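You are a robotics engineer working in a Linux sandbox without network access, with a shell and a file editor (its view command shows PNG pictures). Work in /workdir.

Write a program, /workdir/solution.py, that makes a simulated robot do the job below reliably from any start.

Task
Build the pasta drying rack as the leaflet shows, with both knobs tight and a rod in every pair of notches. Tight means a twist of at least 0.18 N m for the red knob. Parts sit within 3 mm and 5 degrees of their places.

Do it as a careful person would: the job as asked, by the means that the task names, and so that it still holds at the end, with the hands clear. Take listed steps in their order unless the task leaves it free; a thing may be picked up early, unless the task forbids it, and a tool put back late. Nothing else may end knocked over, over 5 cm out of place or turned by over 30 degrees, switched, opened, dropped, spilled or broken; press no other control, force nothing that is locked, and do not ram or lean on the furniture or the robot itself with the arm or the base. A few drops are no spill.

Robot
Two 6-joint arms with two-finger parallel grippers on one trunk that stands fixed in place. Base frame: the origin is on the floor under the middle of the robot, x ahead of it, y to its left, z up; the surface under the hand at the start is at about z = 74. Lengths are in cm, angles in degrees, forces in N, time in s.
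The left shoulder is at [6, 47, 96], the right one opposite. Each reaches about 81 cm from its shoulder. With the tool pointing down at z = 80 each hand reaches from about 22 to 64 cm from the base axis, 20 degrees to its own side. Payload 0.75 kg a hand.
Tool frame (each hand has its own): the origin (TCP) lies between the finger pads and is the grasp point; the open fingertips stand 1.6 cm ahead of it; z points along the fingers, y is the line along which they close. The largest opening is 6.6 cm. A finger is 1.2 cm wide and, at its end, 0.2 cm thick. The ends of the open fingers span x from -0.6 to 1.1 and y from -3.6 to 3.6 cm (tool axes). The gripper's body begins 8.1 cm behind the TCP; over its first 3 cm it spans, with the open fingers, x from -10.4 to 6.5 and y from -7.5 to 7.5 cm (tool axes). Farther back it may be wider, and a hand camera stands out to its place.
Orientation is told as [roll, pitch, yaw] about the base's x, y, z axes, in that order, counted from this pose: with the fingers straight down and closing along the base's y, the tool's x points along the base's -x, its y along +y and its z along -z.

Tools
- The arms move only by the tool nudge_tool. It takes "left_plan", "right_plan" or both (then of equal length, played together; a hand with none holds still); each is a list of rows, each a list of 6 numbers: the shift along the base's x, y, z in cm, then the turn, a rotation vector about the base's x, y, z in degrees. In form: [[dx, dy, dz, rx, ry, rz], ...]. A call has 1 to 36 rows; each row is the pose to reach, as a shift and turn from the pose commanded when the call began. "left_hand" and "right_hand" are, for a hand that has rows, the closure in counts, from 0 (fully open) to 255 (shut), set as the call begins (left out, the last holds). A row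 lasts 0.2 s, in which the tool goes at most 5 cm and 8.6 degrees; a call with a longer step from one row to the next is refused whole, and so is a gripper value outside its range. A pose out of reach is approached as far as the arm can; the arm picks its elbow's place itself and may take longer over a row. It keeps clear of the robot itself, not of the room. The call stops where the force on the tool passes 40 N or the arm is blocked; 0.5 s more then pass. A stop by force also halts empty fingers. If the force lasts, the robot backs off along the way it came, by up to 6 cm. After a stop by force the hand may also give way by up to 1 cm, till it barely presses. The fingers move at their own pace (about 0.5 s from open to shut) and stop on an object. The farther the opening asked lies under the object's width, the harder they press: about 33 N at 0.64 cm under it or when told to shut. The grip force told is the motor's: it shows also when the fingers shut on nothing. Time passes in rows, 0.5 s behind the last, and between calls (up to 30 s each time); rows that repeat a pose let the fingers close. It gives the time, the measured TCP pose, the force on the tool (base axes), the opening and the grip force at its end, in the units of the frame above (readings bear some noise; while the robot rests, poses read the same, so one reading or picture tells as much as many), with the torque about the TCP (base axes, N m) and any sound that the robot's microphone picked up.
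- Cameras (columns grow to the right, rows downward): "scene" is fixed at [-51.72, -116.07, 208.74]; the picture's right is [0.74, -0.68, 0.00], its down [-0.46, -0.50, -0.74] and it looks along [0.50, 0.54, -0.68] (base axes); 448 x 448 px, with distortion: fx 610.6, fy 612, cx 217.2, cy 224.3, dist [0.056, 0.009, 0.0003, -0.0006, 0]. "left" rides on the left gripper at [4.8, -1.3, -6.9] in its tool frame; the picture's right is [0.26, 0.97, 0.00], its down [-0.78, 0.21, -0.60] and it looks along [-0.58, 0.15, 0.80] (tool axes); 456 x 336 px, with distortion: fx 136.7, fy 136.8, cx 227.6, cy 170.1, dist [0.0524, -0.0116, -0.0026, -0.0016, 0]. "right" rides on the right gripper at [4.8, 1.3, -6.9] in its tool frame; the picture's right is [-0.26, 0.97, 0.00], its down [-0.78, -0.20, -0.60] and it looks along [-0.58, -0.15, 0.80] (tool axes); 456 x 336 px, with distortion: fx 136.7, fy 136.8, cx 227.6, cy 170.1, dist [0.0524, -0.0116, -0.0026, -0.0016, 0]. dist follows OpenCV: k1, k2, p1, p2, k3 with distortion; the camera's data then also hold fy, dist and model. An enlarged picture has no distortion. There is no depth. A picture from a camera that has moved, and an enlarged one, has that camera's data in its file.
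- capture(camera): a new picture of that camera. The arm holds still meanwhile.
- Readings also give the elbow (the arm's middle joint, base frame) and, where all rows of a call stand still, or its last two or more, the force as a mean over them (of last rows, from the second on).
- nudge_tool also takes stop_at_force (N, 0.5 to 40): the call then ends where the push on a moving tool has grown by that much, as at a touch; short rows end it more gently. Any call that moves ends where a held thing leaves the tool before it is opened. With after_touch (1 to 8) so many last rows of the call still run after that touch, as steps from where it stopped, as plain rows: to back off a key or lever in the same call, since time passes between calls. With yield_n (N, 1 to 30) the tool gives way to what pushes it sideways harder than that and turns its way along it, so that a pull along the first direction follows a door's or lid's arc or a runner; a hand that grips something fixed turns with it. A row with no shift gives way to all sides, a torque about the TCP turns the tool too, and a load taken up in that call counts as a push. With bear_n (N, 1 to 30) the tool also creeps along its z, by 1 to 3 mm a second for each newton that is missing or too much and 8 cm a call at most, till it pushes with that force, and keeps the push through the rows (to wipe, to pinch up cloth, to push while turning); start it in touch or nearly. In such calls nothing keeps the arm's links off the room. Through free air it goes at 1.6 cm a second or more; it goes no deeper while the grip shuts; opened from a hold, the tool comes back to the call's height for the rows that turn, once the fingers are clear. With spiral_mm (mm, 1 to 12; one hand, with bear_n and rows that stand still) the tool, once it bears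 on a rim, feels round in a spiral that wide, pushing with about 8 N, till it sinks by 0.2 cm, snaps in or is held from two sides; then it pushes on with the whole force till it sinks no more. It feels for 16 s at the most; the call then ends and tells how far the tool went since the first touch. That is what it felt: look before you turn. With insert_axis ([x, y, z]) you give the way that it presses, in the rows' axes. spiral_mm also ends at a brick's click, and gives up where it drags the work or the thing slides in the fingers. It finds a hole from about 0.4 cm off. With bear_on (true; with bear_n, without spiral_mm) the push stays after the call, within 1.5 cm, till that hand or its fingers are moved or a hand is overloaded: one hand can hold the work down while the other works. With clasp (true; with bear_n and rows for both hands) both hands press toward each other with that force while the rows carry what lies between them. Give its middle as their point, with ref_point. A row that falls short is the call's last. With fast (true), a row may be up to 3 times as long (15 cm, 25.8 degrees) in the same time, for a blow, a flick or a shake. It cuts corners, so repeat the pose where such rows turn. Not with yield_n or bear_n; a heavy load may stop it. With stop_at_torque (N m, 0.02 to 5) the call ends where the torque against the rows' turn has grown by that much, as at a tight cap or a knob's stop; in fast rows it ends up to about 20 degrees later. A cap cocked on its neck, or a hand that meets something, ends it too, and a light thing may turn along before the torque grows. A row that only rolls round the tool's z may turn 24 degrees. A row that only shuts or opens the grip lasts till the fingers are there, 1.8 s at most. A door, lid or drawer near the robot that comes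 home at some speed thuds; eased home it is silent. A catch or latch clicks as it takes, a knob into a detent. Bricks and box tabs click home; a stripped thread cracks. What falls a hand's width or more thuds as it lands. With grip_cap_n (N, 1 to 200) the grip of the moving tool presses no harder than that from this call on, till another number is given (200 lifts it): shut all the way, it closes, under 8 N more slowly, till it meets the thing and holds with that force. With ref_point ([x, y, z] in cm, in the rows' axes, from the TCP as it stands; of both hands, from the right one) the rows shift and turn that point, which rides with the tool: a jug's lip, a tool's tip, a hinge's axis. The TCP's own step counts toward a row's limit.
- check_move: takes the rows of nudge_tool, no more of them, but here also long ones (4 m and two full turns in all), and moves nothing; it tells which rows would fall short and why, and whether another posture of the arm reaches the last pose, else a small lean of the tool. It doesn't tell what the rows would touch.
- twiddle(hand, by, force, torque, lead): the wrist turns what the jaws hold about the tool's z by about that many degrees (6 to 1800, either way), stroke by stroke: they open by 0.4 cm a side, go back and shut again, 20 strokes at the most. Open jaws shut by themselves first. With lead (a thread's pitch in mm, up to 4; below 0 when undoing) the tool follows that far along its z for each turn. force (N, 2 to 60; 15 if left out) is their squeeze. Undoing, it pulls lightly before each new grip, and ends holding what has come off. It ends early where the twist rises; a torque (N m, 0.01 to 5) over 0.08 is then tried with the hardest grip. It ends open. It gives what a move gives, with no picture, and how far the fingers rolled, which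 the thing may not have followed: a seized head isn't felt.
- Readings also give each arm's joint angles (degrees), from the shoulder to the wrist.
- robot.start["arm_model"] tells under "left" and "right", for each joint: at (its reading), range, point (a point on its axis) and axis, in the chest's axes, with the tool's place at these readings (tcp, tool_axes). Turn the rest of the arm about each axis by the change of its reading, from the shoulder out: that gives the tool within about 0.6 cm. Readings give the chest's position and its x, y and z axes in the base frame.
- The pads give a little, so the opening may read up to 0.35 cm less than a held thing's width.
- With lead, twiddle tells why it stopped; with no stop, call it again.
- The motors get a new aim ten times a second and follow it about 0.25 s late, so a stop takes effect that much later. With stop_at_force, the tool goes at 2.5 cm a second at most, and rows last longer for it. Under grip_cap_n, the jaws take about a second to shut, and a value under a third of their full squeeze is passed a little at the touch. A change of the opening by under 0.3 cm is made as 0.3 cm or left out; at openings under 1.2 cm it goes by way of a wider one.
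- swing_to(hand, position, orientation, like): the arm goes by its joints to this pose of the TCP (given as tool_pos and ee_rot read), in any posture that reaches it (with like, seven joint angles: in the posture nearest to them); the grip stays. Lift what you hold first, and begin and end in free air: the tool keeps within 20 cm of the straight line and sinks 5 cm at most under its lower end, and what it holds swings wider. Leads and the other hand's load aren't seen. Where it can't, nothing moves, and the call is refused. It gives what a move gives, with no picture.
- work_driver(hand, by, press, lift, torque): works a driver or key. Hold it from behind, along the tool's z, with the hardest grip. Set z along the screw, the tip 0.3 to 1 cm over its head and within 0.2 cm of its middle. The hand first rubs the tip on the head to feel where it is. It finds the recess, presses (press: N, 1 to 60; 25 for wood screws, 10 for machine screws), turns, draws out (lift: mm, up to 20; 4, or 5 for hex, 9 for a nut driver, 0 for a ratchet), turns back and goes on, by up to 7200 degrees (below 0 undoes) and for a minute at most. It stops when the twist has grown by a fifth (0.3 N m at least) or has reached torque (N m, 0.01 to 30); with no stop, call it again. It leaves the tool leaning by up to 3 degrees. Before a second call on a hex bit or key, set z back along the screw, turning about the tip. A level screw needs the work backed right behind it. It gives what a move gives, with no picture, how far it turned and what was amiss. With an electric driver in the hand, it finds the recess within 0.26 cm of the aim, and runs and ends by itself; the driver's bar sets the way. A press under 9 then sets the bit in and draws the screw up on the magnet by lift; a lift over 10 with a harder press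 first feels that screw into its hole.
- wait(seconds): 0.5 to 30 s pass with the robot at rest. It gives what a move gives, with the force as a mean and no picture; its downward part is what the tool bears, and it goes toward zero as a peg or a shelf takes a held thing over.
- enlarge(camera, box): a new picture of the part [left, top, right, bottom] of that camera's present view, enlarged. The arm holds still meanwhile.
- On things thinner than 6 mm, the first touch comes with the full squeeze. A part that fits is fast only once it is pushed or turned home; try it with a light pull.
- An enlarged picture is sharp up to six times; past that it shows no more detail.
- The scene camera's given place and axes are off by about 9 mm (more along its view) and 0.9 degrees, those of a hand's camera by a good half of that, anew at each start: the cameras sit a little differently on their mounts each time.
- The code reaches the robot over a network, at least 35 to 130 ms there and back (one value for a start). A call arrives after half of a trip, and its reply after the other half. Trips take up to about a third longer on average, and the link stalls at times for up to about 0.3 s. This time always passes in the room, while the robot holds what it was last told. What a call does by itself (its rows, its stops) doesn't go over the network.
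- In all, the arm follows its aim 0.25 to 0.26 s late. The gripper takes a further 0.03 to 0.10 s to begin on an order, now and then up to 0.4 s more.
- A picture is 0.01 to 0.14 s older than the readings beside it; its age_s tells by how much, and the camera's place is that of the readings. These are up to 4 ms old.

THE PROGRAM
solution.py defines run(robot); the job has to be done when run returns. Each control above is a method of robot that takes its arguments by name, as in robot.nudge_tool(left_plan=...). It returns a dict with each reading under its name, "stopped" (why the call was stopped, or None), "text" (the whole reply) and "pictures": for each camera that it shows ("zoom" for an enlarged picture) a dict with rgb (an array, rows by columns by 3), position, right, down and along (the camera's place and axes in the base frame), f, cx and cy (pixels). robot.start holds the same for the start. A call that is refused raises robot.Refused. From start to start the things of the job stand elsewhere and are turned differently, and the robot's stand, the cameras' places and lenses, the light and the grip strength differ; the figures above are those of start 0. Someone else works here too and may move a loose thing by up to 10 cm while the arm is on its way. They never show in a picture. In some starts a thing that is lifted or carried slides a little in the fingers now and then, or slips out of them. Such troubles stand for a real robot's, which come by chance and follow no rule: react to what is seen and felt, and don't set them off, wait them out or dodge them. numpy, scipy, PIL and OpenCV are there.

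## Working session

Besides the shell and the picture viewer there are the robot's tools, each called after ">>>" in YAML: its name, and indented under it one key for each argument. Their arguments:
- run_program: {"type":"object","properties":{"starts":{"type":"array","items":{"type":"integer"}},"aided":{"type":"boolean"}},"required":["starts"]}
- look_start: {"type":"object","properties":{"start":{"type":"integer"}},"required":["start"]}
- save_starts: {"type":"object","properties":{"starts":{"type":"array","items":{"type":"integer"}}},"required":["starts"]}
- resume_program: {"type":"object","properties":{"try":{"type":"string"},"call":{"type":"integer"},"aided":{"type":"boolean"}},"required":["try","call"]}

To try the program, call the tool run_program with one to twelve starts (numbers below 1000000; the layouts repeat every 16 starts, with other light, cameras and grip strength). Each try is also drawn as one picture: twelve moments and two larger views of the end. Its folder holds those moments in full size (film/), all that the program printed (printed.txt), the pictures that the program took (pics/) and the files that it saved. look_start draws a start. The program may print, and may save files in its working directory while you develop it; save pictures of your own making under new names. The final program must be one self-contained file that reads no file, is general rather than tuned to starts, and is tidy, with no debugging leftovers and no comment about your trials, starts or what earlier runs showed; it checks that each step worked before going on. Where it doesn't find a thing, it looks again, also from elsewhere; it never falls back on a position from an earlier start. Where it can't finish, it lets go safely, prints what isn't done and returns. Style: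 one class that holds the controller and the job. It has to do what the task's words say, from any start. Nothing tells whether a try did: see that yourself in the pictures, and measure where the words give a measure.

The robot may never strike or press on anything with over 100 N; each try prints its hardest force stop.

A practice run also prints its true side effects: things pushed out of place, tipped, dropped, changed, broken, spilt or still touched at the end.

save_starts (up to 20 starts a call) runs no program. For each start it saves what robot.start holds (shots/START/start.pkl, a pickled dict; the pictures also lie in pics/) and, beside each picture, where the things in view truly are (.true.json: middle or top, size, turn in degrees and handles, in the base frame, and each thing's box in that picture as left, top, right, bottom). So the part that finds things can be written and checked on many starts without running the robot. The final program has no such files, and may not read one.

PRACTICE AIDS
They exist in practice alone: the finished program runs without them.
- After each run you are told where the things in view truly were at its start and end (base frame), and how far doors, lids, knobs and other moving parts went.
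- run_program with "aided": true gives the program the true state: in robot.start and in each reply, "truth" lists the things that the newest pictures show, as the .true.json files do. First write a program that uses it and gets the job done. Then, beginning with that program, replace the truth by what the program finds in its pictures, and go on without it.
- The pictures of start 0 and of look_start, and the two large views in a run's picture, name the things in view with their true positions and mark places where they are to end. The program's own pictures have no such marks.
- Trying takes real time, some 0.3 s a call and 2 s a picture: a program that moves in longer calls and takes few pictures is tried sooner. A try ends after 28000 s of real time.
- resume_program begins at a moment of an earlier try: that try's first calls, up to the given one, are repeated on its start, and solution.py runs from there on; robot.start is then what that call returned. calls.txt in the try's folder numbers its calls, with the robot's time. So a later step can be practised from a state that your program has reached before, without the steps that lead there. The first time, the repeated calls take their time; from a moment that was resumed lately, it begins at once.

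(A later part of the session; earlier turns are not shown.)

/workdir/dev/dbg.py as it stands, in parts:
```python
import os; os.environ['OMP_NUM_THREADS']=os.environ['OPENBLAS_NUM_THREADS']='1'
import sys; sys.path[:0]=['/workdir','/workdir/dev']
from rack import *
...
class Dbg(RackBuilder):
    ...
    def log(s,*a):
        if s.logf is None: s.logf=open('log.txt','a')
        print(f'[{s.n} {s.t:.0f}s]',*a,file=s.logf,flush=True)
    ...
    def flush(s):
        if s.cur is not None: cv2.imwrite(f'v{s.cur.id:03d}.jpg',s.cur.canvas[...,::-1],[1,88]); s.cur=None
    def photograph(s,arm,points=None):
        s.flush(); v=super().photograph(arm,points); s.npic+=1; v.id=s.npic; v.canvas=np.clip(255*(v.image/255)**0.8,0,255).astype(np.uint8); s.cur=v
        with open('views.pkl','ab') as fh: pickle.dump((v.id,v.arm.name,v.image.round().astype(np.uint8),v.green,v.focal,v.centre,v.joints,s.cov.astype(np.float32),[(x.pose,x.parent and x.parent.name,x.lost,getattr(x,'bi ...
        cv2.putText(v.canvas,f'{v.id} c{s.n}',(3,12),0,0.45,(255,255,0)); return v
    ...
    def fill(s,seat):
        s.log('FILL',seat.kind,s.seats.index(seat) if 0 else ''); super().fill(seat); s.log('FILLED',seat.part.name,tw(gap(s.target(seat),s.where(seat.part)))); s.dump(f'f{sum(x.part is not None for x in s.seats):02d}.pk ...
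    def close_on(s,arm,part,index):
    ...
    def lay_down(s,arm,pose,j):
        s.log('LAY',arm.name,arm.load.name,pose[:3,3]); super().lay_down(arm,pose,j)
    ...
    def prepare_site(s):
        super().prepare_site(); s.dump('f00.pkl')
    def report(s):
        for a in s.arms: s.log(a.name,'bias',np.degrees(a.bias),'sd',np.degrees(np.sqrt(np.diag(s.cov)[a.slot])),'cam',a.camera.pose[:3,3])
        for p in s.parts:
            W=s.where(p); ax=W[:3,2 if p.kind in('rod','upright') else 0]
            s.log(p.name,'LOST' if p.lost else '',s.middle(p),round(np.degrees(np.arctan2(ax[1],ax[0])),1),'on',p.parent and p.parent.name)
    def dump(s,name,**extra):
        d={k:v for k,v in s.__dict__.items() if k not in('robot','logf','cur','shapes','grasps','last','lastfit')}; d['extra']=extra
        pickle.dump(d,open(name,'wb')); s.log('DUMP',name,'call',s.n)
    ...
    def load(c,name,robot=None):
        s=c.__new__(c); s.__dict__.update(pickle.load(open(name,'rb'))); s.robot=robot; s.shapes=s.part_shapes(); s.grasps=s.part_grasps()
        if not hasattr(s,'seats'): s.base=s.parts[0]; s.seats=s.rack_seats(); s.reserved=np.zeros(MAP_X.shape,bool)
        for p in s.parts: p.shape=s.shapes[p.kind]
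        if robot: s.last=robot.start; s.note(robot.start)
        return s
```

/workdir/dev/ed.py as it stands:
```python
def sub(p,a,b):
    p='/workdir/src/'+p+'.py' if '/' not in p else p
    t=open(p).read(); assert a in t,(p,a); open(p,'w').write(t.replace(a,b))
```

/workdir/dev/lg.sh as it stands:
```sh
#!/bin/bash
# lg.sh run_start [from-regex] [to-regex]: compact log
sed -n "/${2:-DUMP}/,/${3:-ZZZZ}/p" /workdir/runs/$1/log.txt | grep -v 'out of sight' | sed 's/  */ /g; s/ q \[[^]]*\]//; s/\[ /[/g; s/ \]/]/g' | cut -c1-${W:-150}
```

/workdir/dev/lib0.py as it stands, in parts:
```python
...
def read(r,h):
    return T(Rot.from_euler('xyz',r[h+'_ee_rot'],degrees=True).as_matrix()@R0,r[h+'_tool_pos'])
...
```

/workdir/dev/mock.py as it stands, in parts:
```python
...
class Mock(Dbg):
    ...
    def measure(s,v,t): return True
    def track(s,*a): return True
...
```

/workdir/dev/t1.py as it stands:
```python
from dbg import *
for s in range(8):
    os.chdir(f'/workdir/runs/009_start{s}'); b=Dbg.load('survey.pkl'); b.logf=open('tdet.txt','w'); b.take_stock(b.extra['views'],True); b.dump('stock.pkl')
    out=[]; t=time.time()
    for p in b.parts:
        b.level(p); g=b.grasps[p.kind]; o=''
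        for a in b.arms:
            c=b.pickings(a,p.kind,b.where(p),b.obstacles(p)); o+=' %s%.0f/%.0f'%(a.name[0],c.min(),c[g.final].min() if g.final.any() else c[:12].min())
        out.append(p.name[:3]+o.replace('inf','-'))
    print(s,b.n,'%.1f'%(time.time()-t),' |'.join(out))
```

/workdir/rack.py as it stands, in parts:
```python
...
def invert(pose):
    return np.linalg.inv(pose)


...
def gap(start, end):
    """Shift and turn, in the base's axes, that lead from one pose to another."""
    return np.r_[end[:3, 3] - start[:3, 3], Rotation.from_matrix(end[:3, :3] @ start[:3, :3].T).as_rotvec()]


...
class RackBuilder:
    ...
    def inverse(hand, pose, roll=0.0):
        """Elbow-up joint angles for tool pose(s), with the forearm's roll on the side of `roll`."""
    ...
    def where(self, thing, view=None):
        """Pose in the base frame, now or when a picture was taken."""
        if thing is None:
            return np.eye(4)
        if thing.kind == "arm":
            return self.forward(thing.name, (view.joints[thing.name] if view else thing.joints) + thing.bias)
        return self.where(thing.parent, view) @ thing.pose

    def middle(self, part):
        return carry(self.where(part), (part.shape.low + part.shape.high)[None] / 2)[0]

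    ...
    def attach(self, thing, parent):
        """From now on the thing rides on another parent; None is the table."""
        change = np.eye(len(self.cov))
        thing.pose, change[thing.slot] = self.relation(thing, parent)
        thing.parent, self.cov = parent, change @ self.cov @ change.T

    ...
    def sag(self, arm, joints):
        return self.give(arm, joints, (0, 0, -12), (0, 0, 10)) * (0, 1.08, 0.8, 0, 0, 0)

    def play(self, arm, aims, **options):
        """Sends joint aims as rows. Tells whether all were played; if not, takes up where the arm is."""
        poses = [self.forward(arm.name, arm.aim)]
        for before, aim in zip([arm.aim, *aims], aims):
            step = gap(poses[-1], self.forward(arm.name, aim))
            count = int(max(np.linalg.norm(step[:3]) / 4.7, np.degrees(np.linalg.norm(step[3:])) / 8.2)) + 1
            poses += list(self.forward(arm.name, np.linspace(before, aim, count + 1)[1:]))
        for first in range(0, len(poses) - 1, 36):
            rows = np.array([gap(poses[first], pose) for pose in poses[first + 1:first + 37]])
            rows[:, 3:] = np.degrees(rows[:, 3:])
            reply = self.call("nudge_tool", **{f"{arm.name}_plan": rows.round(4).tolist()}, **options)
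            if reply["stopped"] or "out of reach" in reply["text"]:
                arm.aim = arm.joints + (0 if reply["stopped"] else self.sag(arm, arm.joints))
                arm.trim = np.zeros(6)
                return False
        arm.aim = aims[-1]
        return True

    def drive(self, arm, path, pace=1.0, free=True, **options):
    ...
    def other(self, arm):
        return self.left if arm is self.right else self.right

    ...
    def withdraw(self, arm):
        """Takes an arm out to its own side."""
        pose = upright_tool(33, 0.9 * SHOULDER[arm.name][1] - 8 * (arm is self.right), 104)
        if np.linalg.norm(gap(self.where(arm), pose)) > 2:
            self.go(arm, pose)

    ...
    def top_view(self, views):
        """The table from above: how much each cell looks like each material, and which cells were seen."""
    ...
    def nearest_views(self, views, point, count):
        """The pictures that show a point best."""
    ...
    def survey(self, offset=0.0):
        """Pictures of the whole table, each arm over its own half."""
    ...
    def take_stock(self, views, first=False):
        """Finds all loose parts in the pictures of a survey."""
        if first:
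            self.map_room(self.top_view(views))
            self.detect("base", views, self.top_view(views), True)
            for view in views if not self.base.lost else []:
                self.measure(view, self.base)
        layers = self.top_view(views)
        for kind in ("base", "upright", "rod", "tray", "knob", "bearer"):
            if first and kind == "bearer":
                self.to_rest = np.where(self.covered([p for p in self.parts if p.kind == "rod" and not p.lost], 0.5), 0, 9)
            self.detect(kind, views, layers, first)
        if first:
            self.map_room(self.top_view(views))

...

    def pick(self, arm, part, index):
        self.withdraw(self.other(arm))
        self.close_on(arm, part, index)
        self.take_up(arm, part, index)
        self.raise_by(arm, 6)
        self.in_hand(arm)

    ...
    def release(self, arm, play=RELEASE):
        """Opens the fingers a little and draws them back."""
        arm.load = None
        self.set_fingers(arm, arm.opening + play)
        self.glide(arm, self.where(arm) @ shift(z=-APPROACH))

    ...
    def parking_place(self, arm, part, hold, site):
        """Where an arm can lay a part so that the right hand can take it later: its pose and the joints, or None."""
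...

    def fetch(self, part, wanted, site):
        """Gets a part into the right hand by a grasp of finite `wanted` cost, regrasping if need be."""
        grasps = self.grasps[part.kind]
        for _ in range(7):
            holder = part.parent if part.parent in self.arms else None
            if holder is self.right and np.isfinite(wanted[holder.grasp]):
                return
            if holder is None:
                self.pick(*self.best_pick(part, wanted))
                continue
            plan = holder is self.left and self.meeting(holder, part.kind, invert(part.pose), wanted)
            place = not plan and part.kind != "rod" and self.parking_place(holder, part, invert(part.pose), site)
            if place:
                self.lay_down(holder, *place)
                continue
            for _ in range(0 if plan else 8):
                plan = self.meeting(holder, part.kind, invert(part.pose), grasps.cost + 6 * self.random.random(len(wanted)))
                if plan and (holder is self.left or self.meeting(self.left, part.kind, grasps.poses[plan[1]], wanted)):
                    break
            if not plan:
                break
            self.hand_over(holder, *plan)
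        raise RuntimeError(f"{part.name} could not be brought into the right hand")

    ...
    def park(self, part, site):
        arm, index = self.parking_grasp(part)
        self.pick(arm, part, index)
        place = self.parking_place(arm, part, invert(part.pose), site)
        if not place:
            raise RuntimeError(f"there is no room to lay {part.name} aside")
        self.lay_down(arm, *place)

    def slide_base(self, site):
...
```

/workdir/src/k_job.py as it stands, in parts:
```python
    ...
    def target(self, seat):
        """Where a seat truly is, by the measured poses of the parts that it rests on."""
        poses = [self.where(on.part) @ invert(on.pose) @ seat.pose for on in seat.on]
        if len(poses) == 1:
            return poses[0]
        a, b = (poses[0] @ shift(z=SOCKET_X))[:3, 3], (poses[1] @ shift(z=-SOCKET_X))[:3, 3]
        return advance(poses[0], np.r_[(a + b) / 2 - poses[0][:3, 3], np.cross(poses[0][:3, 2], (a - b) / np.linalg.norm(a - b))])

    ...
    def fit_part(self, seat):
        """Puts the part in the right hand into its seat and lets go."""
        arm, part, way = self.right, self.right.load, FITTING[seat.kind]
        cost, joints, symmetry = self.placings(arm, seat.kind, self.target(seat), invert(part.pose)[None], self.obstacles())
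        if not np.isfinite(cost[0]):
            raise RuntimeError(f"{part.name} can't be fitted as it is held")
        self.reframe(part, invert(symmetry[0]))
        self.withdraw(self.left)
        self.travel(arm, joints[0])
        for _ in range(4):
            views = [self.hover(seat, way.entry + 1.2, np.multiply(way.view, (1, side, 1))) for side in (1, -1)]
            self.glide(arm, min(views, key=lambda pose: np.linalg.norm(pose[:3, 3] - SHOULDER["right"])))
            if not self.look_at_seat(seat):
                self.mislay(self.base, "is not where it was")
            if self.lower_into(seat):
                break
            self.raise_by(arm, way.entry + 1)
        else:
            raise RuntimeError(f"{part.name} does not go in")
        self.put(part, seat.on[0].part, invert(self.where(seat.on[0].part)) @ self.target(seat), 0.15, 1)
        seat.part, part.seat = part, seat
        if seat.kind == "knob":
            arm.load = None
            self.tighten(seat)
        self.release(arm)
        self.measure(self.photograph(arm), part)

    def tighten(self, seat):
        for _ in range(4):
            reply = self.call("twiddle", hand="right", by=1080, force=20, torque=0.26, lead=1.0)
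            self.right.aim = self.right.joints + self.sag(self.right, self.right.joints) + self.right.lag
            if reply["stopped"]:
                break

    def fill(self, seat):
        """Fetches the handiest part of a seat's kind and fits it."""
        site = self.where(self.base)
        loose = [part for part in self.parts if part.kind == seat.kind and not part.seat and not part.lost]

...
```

View /workdir/pics/m1.png

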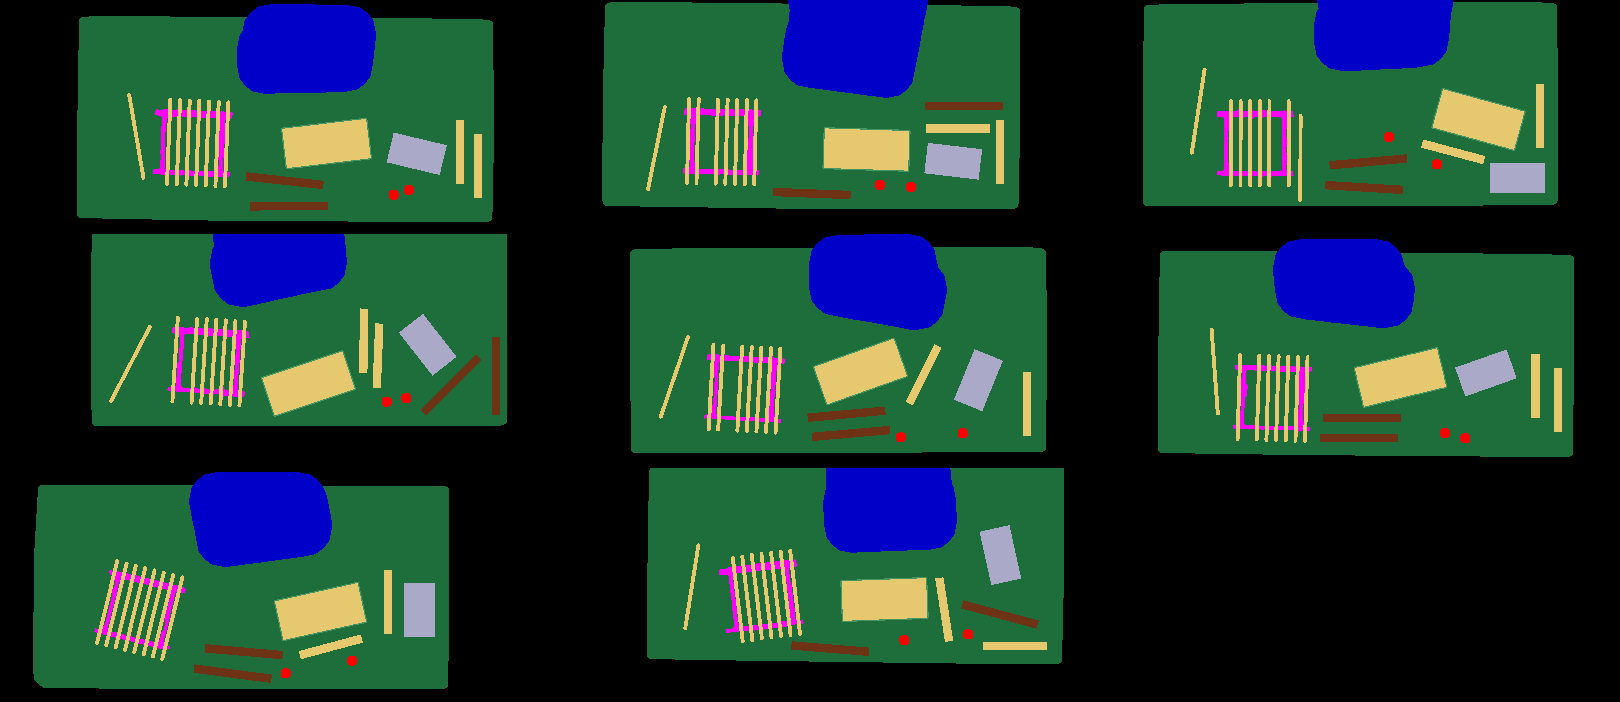

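```bash
cd /workdir; python3 - <<'E'
import sys; sys.path.insert(0,'/workdir/dev')
from ed import sub
sub('f_motion','''            if reply["stopped"] or "out of reach" in reply["text"]:
                arm.aim = arm.joints + (0 if reply["stopped"] else self.sag(arm, arm.joints))
                arm.trim = np.zeros(6)
                return False
        arm.aim = aims[-1]
        return True
''','''            short = reply["stopped"] or "out of reach" in reply["text"]
            arm.aim = self.inverse(arm.name, poses[0]) if False else aims[-1]
            if short:
                arm.aim = arm.joints + (0 if reply["stopped"] else self.sag(arm, arm.joints))
                arm.trim = np.zeros(6)
            if short or first + 37 >= len(poses):
                break
        for each in self.arms:
            if each.load and each.opening < 0.1:
                self.drop(each)
        return not short

    def drop(self, arm):
        """Notes that a hand has lost its load."""
        part, arm.load = arm.load, None
        self.attach(part, None)
        part.lost = True
        raise RuntimeError(f"{part.name} slipped out of the {arm.name} hand")
''')
sub('f_motion','''            arm.aim = self.inverse(arm.name, poses[0]) if False else aims[-1]
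            if short:
                arm.aim = arm.joints + (0 if reply["stopped"] else self.sag(arm, arm.joints))
                arm.trim = np.zeros(6)
            if short or first + 37 >= len(poses):
                break
''','''            if short:
                arm.aim = arm.joints + (0 if reply["stopped"] else self.sag(arm, arm.joints))
                arm.trim = np.zeros(6)
                break
        else:
            arm.aim = aims[-1]
''')
sub('h_survey','''        layers = self.top_view(views)
        for kind in''','''        for part in [] if first else self.parts:
            if not part.lost and not part.seat and part.parent not in self.arms:
                seen = [self.track(view, part, (0.1, 0.1, 0.002), (0.03, 0.03, 0.5)) for view in self.nearest_views(views, self.middle(part), 2)]
                part.lost = False in seen and True not in seen
        layers = self.top_view(views)
        for kind in''')
sub('i_grasp','''    def pick(self, arm, part, index):
        self.withdraw(self.other(arm))
''','''    def pick(self, arm, part, index):
        if arm.load:
            self.lay_aside(arm, self.where(self.base))
        self.withdraw(self.other(arm))
''')
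sub('i_grasp','''    def fetch(self''','''    def lay_aside(self, arm, site):
        place = self.parking_place(arm, arm.load, invert(arm.load.pose), site)
        if not place:
            raise RuntimeError(f"there is no room to lay {arm.load.name} aside")
        self.lay_down(arm, *place)

    def fetch(self''')
sub('j_site','''        place = self.parking_place(arm, part, invert(part.pose), site)
        if not place:
            raise RuntimeError(f"there is no room to lay {part.name} aside")
        self.lay_down(arm, *place)
''','''        self.lay_aside(arm, site)
''')
sub('k_job','''        self.release(arm)
        self.measure(self.photograph(arm), part)
''','''        self.release(arm)
        self.check(self.photograph(arm), seat)

    def check(self, view, seat):
        """Takes a part off the list of those fitted if a picture shows that it is not in its seat."""
        part = seat.part
        seen = self.track(view, part, 0.05, 0.3)
        miss = gap(self.target(seat), self.where(part))
        tilt = np.linalg.norm(np.cross(miss[3:], self.where(part)[:3, 2]) if seat.kind in ("rod", "knob") else miss[3:])
        if seen is False or np.linalg.norm(miss[:3] * (1, 1, 1)) > 0.45 or tilt > 0.06:
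            self.attach(part, None)
            seat.part, part.seat, part.lost = None, None, not seen
            raise RuntimeError(f"{part.name} is not in its seat")
''')
t=open('src/k_job.py').read()
t+='''
    # ------------------------------------------------------------------ the job

    def recover(self, attempt):
        """Gets both hands clear after a setback and, if a part is missing, searches the table."""
        for arm in self.arms:
            self.withdraw(arm)
        if any(part.lost for part in self.parts):
            self.take_stock(self.survey(offset=(0, 4, -3)[attempt % 3]))

    def build(self):
        self.take_stock(self.survey(), first=True)
        for attempt in range(6):
            try:
                if attempt or any(part.lost for part in self.parts):
                    self.recover(attempt)
                if not any(seat.part for seat in self.seats):
                    self.prepare_site()
                for seat in self.seats:
                    if not seat.part:
                        self.fill(seat)
                break
            except RuntimeError as setback:
                self.setback(setback)
        for arm in self.arms:
            self.withdraw(arm)
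'''
open('src/k_job.py','w').write(t)
sub('/workdir/dev/dbg.py',"    def report(s):","""    def setback(s,e): s.log('SETBACK',e,[f.name for f in traceback.extract_tb(e.__traceback__) if 'rack' in f.filename]); print(s.n,e)
    def take_stock(s,views,first=False):
        super().take_stock(views,first); s.report(); s.dump('stock.pkl' if first else f'stock{s.n}.pkl')
    def report(s):""")
sub('/workdir/dev/dbg.py',"s.log('FILL',seat.kind,s.seats.index(seat) if 0 else '')","s.log('FILL',seat.kind)")
E
sed -i 's/b.dump(.stock.pkl.)$/pass/' dev/t1.py; python3 dev/build.py; cat > solution.py <<'E'
import sys; sys.path.insert(0,'/workdir/dev')
from dbg import *
def run(robot):
    b=Dbg(robot); b.seats=b.seats[:9]
    try: b.build()
    except Exception: b.log(traceback.format_exc()); print('EXC')
    b.flush()
E
cd dev; python3 mock.py 009_start0; dev=1; ./lg.sh 012_start4 'SLIDE' 'FILL ' | cut -c1-130 | tail -32
```

```text
009_start0 ok cpu 17s sim 463s calls 465 pics 146 grasps 25 lays 2 slides 1
[60 74s] LAY right bearer 1 [48. -52. 74.]
[61 79s] drive right 2 4.9s at [48.89 -52.43 79.77] miss [0.23 0.02 -0.07 0.17 -0.12 0.01] F [-5.8, 1.4, 1.8] o 2.53
[62 79s] v 24 bearer 1 OK q=0.74/0.37 n=122 d [0. -0. -0. -0.08 0.01 -0.04]
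[63 80s] drive right 3 1.3s at [49.45 -52.45 76.69] miss [-0.33 0.04 -0.18 -0.14 0.14 0.06] F [-4.4, 0.8, 2.6] o 2.53
[64 81s] drive right 1 0.9s at [49.26 -52.43 75.86] miss [-0.14 0.02 -0.25 -0.15 0.18 0.16] F [3.3, -1.2, 12.3] o 2.53
[66 84s] drive right 4 1.4s at [49.19 -52.26 81.63] miss [0.01 -0. 0.17 -0.16 -0.2 0.26] F [0.1, -0.3, -5.3] o 4.53
[67 84s] v 25 bearer 1 OK q=0.82/0.52 n=171 d [-0.03 0.02 0.13 -0. -0.14 0.02]
[67 84s] SLIDE [42. -20. 74. 0. 0. 114.7]
[67 84s] GRASP right base 1 4
[68 87s] drive right 1 3.1s at [39.76 -18.93 84.25] miss [-0.11 -0.05 -0.16 -0.85 0.32 -0.49] F [3.2, 2.8, -3.7] o 2.84
[68 87s] settled True [-0.12 -0.07 -0.16 -0.85 0.32 -0.49]
[69 87s] v 26 base 1 OK q=0.84/0.60 n=280 d [0.06 0.08 0.01 0.11 -0.08 0.01]
[70 88s] drive right 3 1.3s at [39.51 -19.03 80.45] miss [0.05 0.09 0.14 0.15 -0.17 0.42] F [1.8, 0.8, 2.2] o 2.84
[70 88s] settled True [0.05 0.1 0.14 0.15 -0.17 0.42]
[71 88s] v 27 base 1 OK q=0.84/0.53 n=199 d [0.02 -0.01 0.03 -0.14 0.03 -0.08]
[72 89s] drive right 2 1.1s at [39.61 -18.89 78.27] miss [-0.06 -0.02 -0.17 0.1 0.08 -0.28] F [1.2, 0.9, 1.9] o 2.84
[73 90s] drive right 1 0.8s at [39.54 -18.83 78.08] miss [0.01 -0.08 0.02 -0.21 0.03 0.16] F [2.0, 0.6, 5.2] o 2.84
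[73 90s] settled True [0.01 -0.08 0.02 -0.21 0.03 0.16]
[74 91s] gripped 0.57
[75 92s] drive right 3 1.2s at [38.26 -20.44 78.09] miss [0.09 -0.26 -0.02 -0.22 0.05 0.27] F [6.7, 7.5, -5.3] o 0.57
[76 92s] v 28 base 1 OK q=0.83/0.50 n=133 d [-0.02 0. -0.02 -0.23 0.36 -0.11]
[77 93s] drive right 3 1.5s at [37.15 -22.28 78.1] miss [-0.01 -0.2 -0.02 -0.08 -0.05 0.54] F [6.9, 6.7, -5.7] o 0.57
[78 93s] v 29 base 1 OK q=0.83/0.50 n=134 d [-0.02 -0. -0.05 -0.22 0.37 -0.11]
[79 94s] drive right 1 0.9s at [37.11 -22.33 78.1] miss [0.03 -0.15 -0.02 -0.02 -0.05 0.65] F [6.2, 6.8, -4.9] o 0.57
[80 94s] v 30 base 1 OK q=0.83/0.50 n=135 d [0.01 -0.01 -0.04 -0.21 0.39 0.18]
[81 95s] drive right 1 1.0s at [37.09 -22.34 78.11] miss [0.02 0.01 -0.01 -0. -0. -0.] F [4.6, 4.3, -4.9] o 0.57
[83 98s] drive right 4 1.4s at [37.01 -22.52 84.07] miss [0.11 0.15 0.04 0.28 -0.38 -0.14] F [0.3, 0.6, -4.5] o 1.67
[84 101s] drive right 1 3.4s at [44.44 -18.11 95.43] miss [-0.05 0.01 0.1 0.79 0.18 0.44] F [-6.7, -4.8, -1.8] o 6.6
[85 101s] v 31 base 1 OK q=0.87/0.58 n=262 d [-0.01 -0.03 -0.03 0.05 0.21 0.06]
[85 101s] SLID [0.03 0.13 -0. -0.01 -0. -0.54]
[85 101s] DUMP f00.pkl call 85
[85 101s] FILL tray 
```

>>> run_program:
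  starts: [8,9,12,15]

```text
start 8: the program ran to its end; ended at 531 s after 495 calls; force stops 0; side effects: rack knob0 is still touched; picture: runs/013_start8/film.png
truly, at the start (base frame, cm): rack base middle [62.4, -9.8, 75.5], turned 85.0 degrees; flour tray middle [57.1, -53.3, 74.9], turned 93.0 degrees; square upright middle [55.0, -30.3, 75.3], turned -100.0 degrees; notched bearer middle [33.0, -22.5, 74.9], turned -84.0 degrees; square upright middle [54.7, -38.7, 75.3], turned -90.0 degrees; notched bearer middle [43.4, -8.7, 74.9], turned -97.0 degrees; drying rod middle [52.6, 31.6, 75.6], turned 3.0 degrees; drying rod middle [52.8, 28.4, 75.6], turned 3.0 degrees; drying rod middle [55.7, 42.4, 74.7], turned -9.0 degrees; drying rod middle [53.1, 22.0, 75.6], turned 3.0 degrees; drying rod middle [53.2, 18.8, 75.6], turned 3.0 degrees; drying rod middle [53.4, 15.6, 75.6], turned 3.0 degrees; drying rod middle [53.5, 12.4, 75.6], turned 3.0 degrees; drying rod middle [53.7, 9.2, 75.6], turned 3.0 degrees; red knob middle [39.8, -31.2, 75.1], turned -77.0 degrees; red knob middle [50.3, -6.4, 75.1], turned 122.0 degrees
truly, at the end (base frame, cm): rack base middle [49.7, -46.2, 75.5], turned 86.0 degrees; flour tray middle [49.6, -46.3, 77.5], turned 86.0 degrees; square upright middle [40.6, -40.9, 75.3], turned -167.0 degrees; notched bearer middle [35.2, -25.8, 74.9], turned -121.0 degrees; square upright middle [49.0, -57.7, 85.4], turned -94.0 degrees; notched bearer middle [49.0, -57.6, 94.5], turned -6.0 degrees; drying rod middle [52.6, 31.6, 75.6], turned 3.0 degrees; drying rod middle [52.8, 28.4, 75.6], turned 3.0 degrees; drying rod middle [55.7, 42.4, 74.7], turned -9.0 degrees; drying rod middle [53.1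, 22.0, 75.6], turned 3.0 degrees; drying rod middle [53.2, 18.8, 75.6], turned 3.0 degrees; drying rod middle [53.4, 15.6, 75.6], turned 3.0 degrees; drying rod middle [53.5, 12.4, 75.6], turned 3.0 degrees; drying rod middle [53.7, 9.2, 75.6], turned 3.0 degrees; red knob middle [31.5, -51.0, 103.2], turned -168.0 degrees; red knob middle [49.5, -6.6, 75.1], turned 110.0 degrees
133 upright 1 slipped out of the right hand
163 upright 1 slipped out of the right hand
317 base 1 is not where it was
342 base 1 is not where it was
418 knob 2 could not be brought into the right hand
494 knob 2 could not be brought into the right hand

start 9: the program ran to its end; ended at 508 s after 378 calls; force stops 0; side effects: rack post0 on the floor; rack bearer1 on the floor; rack knob0 is still touched; picture: runs/013_start9/film.png
truly, at the start (base frame, cm): rack base middle [41.0, -2.0, 75.5], turned -92.0 degrees; flour tray middle [66.5, -40.6, 74.9], turned -130.0 degrees; square upright middle [43.3, -21.8, 75.3], turned -89.0 degrees; notched bearer middle [24.3, 1.7, 74.9], turned -97.0 degrees; square upright middle [38.2, -28.6, 75.3], turned -84.0 degrees; notched bearer middle [30.8, -1.0, 74.9], turned -90.0 degrees; drying rod middle [37.7, 42.7, 75.6], turned -6.0 degrees; drying rod middle [34.8, 49.3, 74.7], turned 175.0 degrees; drying rod middle [37.0, 36.4, 75.6], turned -6.0 degrees; drying rod middle [36.7, 33.2, 75.6], turned -6.0 degrees; drying rod middle [36.3, 30.0, 75.6], turned -6.0 degrees; drying rod middle [36.0, 26.8, 75.6], turned -6.0 degrees; drying rod middle [35.7, 23.6, 75.6], turned -6.0 degrees; drying rod middle [35.3, 20.4, 75.6], turned -6.0 degrees; red knob middle [24.3, -37.7, 75.1], turned 158.0 degrees; red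 knob middle [45.2, -48.0, 75.1], turned -121.0 degrees
truly, at the end (base frame, cm): rack base middle [47.3, -36.2, 75.5], turned -121.0 degrees; flour tray middle [47.3, -36.2, 77.5], turned 58.0 degrees; square upright middle [-19.2, -181.5, 1.3], turned 179.0 degrees; notched bearer middle [41.3, -46.0, 94.5], turned 149.0 degrees; square upright middle [41.3, -46.1, 85.4], turned -121.0 degrees; notched bearer middle [20.1, -84.0, 0.9], turned 109.0 degrees; drying rod middle [37.7, 42.7, 75.6], turned -6.0 degrees; drying rod middle [34.8, 49.3, 74.7], turned 175.0 degrees; drying rod middle [37.0, 36.4, 75.6], turned -6.0 degrees; drying rod middle [36.7, 33.2, 75.6], turned -6.0 degrees; drying rod middle [36.3, 30.0, 75.6], turned -6.0 degrees; drying rod middle [36.0, 26.8, 75.6], turned -6.0 degrees; drying rod middle [35.7, 23.6, 75.6], turned -6.0 degrees; drying rod middle [35.3, 20.4, 75.6], turned -6.0 degrees; red knob middle [33.2, -50.3, 103.9], turned 16.0 degrees; red knob middle [61.8, 18.0, 75.5], turned -102.0 degrees
215 knob 1 does not show in the right hand
232 base 1 is not where it was
257 base 1 is not where it was
299 knob 1 is not in its seat
352 base 1 is not where it was
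377 knob 2 does not show in the right hand

start 12: the program ran to its end; ended at 502 s after 400 calls; force stops 0; side effects: rack knob1 is still touched; picture: runs/013_start12/film.png
truly, at the start (base frame, cm): rack base middle [42.8, 6.9, 75.5], turned 101.0 degrees; flour tray middle [55.9, -34.8, 74.9], turned -27.0 degrees; square upright middle [42.9, -14.5, 75.3], turned -80.0 degrees; notched bearer middle [23.3, 6.5, 74.9], turned -86.0 degrees; square upright middle [43.0, -21.0, 75.3], turned -89.0 degrees; notched bearer middle [29.1, 6.2, 74.9], turned -94.0 degrees; drying rod middle [48.5, 48.8, 75.6], turned 4.0 degrees; drying rod middle [48.8, 45.6, 75.6], turned 4.0 degrees; drying rod middle [47.7, 57.0, 74.7], turned -175.0 degrees; drying rod middle [49.2, 39.2, 75.6], turned 4.0 degrees; drying rod middle [49.5, 36.1, 75.6], turned 4.0 degrees; drying rod middle [49.7, 32.9, 75.6], turned 4.0 degrees; drying rod middle [49.9, 29.7, 75.6], turned 4.0 degrees; drying rod middle [50.1, 26.5, 75.6], turned 4.0 degrees; red knob middle [24.9, -23.3, 75.1], turned 26.0 degrees; red knob middle [26.1, -12.3, 75.1], turned 76.0 degrees
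truly, at the end (base frame, cm): rack base middle [39.0, -26.3, 75.5], turned 60.0 degrees; flour tray middle [39.1, -26.5, 77.5], turned 60.0 degrees; square upright middle [33.3, -36.3, 85.4], turned -30.0 degrees; notched bearer middle [33.3, -36.3, 94.5], turned -30.0 degrees; square upright middle [45.3, -18.3, 86.5], turned -29.0 degrees; notched bearer middle [45.8, -20.1, 95.4], turned -29.0 degrees; drying rod middle [48.5, 48.8, 75.6], turned 4.0 degrees; drying rod middle [48.8, 45.6, 75.6], turned 4.0 degrees; drying rod middle [47.7, 57.0, 74.7], turned -175.0 degrees; drying rod middle [49.2, 39.2, 75.6], turned 4.0 degrees; drying rod middle [49.5, 36.1, 75.6], turned 4.0 degrees; drying rod middle [49.7, 32.9, 75.6], turned 4.0 degrees; drying rod middle [49.9, 29.7, 75.6], turned 4.0 degrees; drying rod middle [50.1, 26.5, 75.6], turned 4.0 degrees; red knob middle [53.7, 8.6, 75.5], turned -13.0 degrees; red knob middle [33.2, -50.7, 103.3], turned -138.0 degrees
139 base 1 is not where it was
245 bearer 2 could not be gripped
295 bearer 2 is not in its seat
352 knob 1 is not in its seat
383 knob 2 does not show in the right hand
399 base 1 is not where it was

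start 15: the program ran to its end; ended at 428 s after 358 calls; force stops 0; side effects: rack knob1 is still touched; picture: runs/013_start15/film.png
truly, at the start (base frame, cm): rack base middle [47.7, -10.3, 75.5], turned -49.0 degrees; flour tray middle [46.6, -49.5, 74.9], turned -147.0 degrees; square upright middle [38.4, -29.8, 75.3], turned -86.0 degrees; notched bearer middle [25.7, -4.0, 74.9], turned -87.0 degrees; square upright middle [39.1, -36.0, 75.3], turned -87.0 degrees; notched bearer middle [30.8, -11.0, 74.9], turned -90.0 degrees; drying rod middle [45.3, 46.9, 74.7], turned 148.0 degrees; drying rod middle [41.2, 29.3, 75.6], turned 8.0 degrees; drying rod middle [41.7, 26.1, 75.6], turned 8.0 degrees; drying rod middle [42.1, 23.0, 75.6], turned 8.0 degrees; drying rod middle [42.6, 19.8, 75.6], turned 8.0 degrees; drying rod middle [43.1, 16.6, 75.6], turned 8.0 degrees; drying rod middle [43.5, 13.5, 75.6], turned 8.0 degrees; drying rod middle [44.0, 10.3, 75.6], turned 8.0 degrees; red knob middle [28.0, -43.9, 75.1], turned 127.0 degrees; red knob middle [29.4, -51.7, 75.1], turned 135.0 degrees
truly, at the end (base frame, cm): rack base middle [37.6, -18.3, 75.5], turned -42.0 degrees; flour tray middle [37.6, -18.3, 77.5], turned 138.0 degrees; square upright middle [26.1, -50.1, 94.3], turned 33.0 degrees; notched bearer middle [46.2, -25.9, 94.5], turned -128.0 degrees; square upright middle [46.2, -25.9, 85.4], turned -40.0 degrees; notched bearer middle [31.7, -49.9, 101.5], turned -69.0 degrees; drying rod middle [45.3, 46.9, 74.7], turned 148.0 degrees; drying rod middle [41.2, 29.3, 75.6], turned 8.0 degrees; drying rod middle [41.7, 26.1, 75.6], turned 8.0 degrees; drying rod middle [42.1, 23.0, 75.6], turned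 8.0 degrees; drying rod middle [42.6, 19.8, 75.6], turned 8.0 degrees; drying rod middle [43.1, 16.6, 75.6], turned 8.0 degrees; drying rod middle [43.5, 13.5, 75.6], turned 8.0 degrees; drying rod middle [44.0, 10.3, 75.6], turned 8.0 degrees; red knob middle [28.0, -43.9, 75.1], turned 127.0 degrees; red knob middle [33.3, -49.8, 103.5], turned 129.0 degrees
261 knob 2 does not go in
315 knob 2 does not go in
345 knob 2 does not show in the right hand
349 knob 2 does not show in the right hand
353 knob 2 does not show in the right hand
357 knob 2 does not show in the right hand
```

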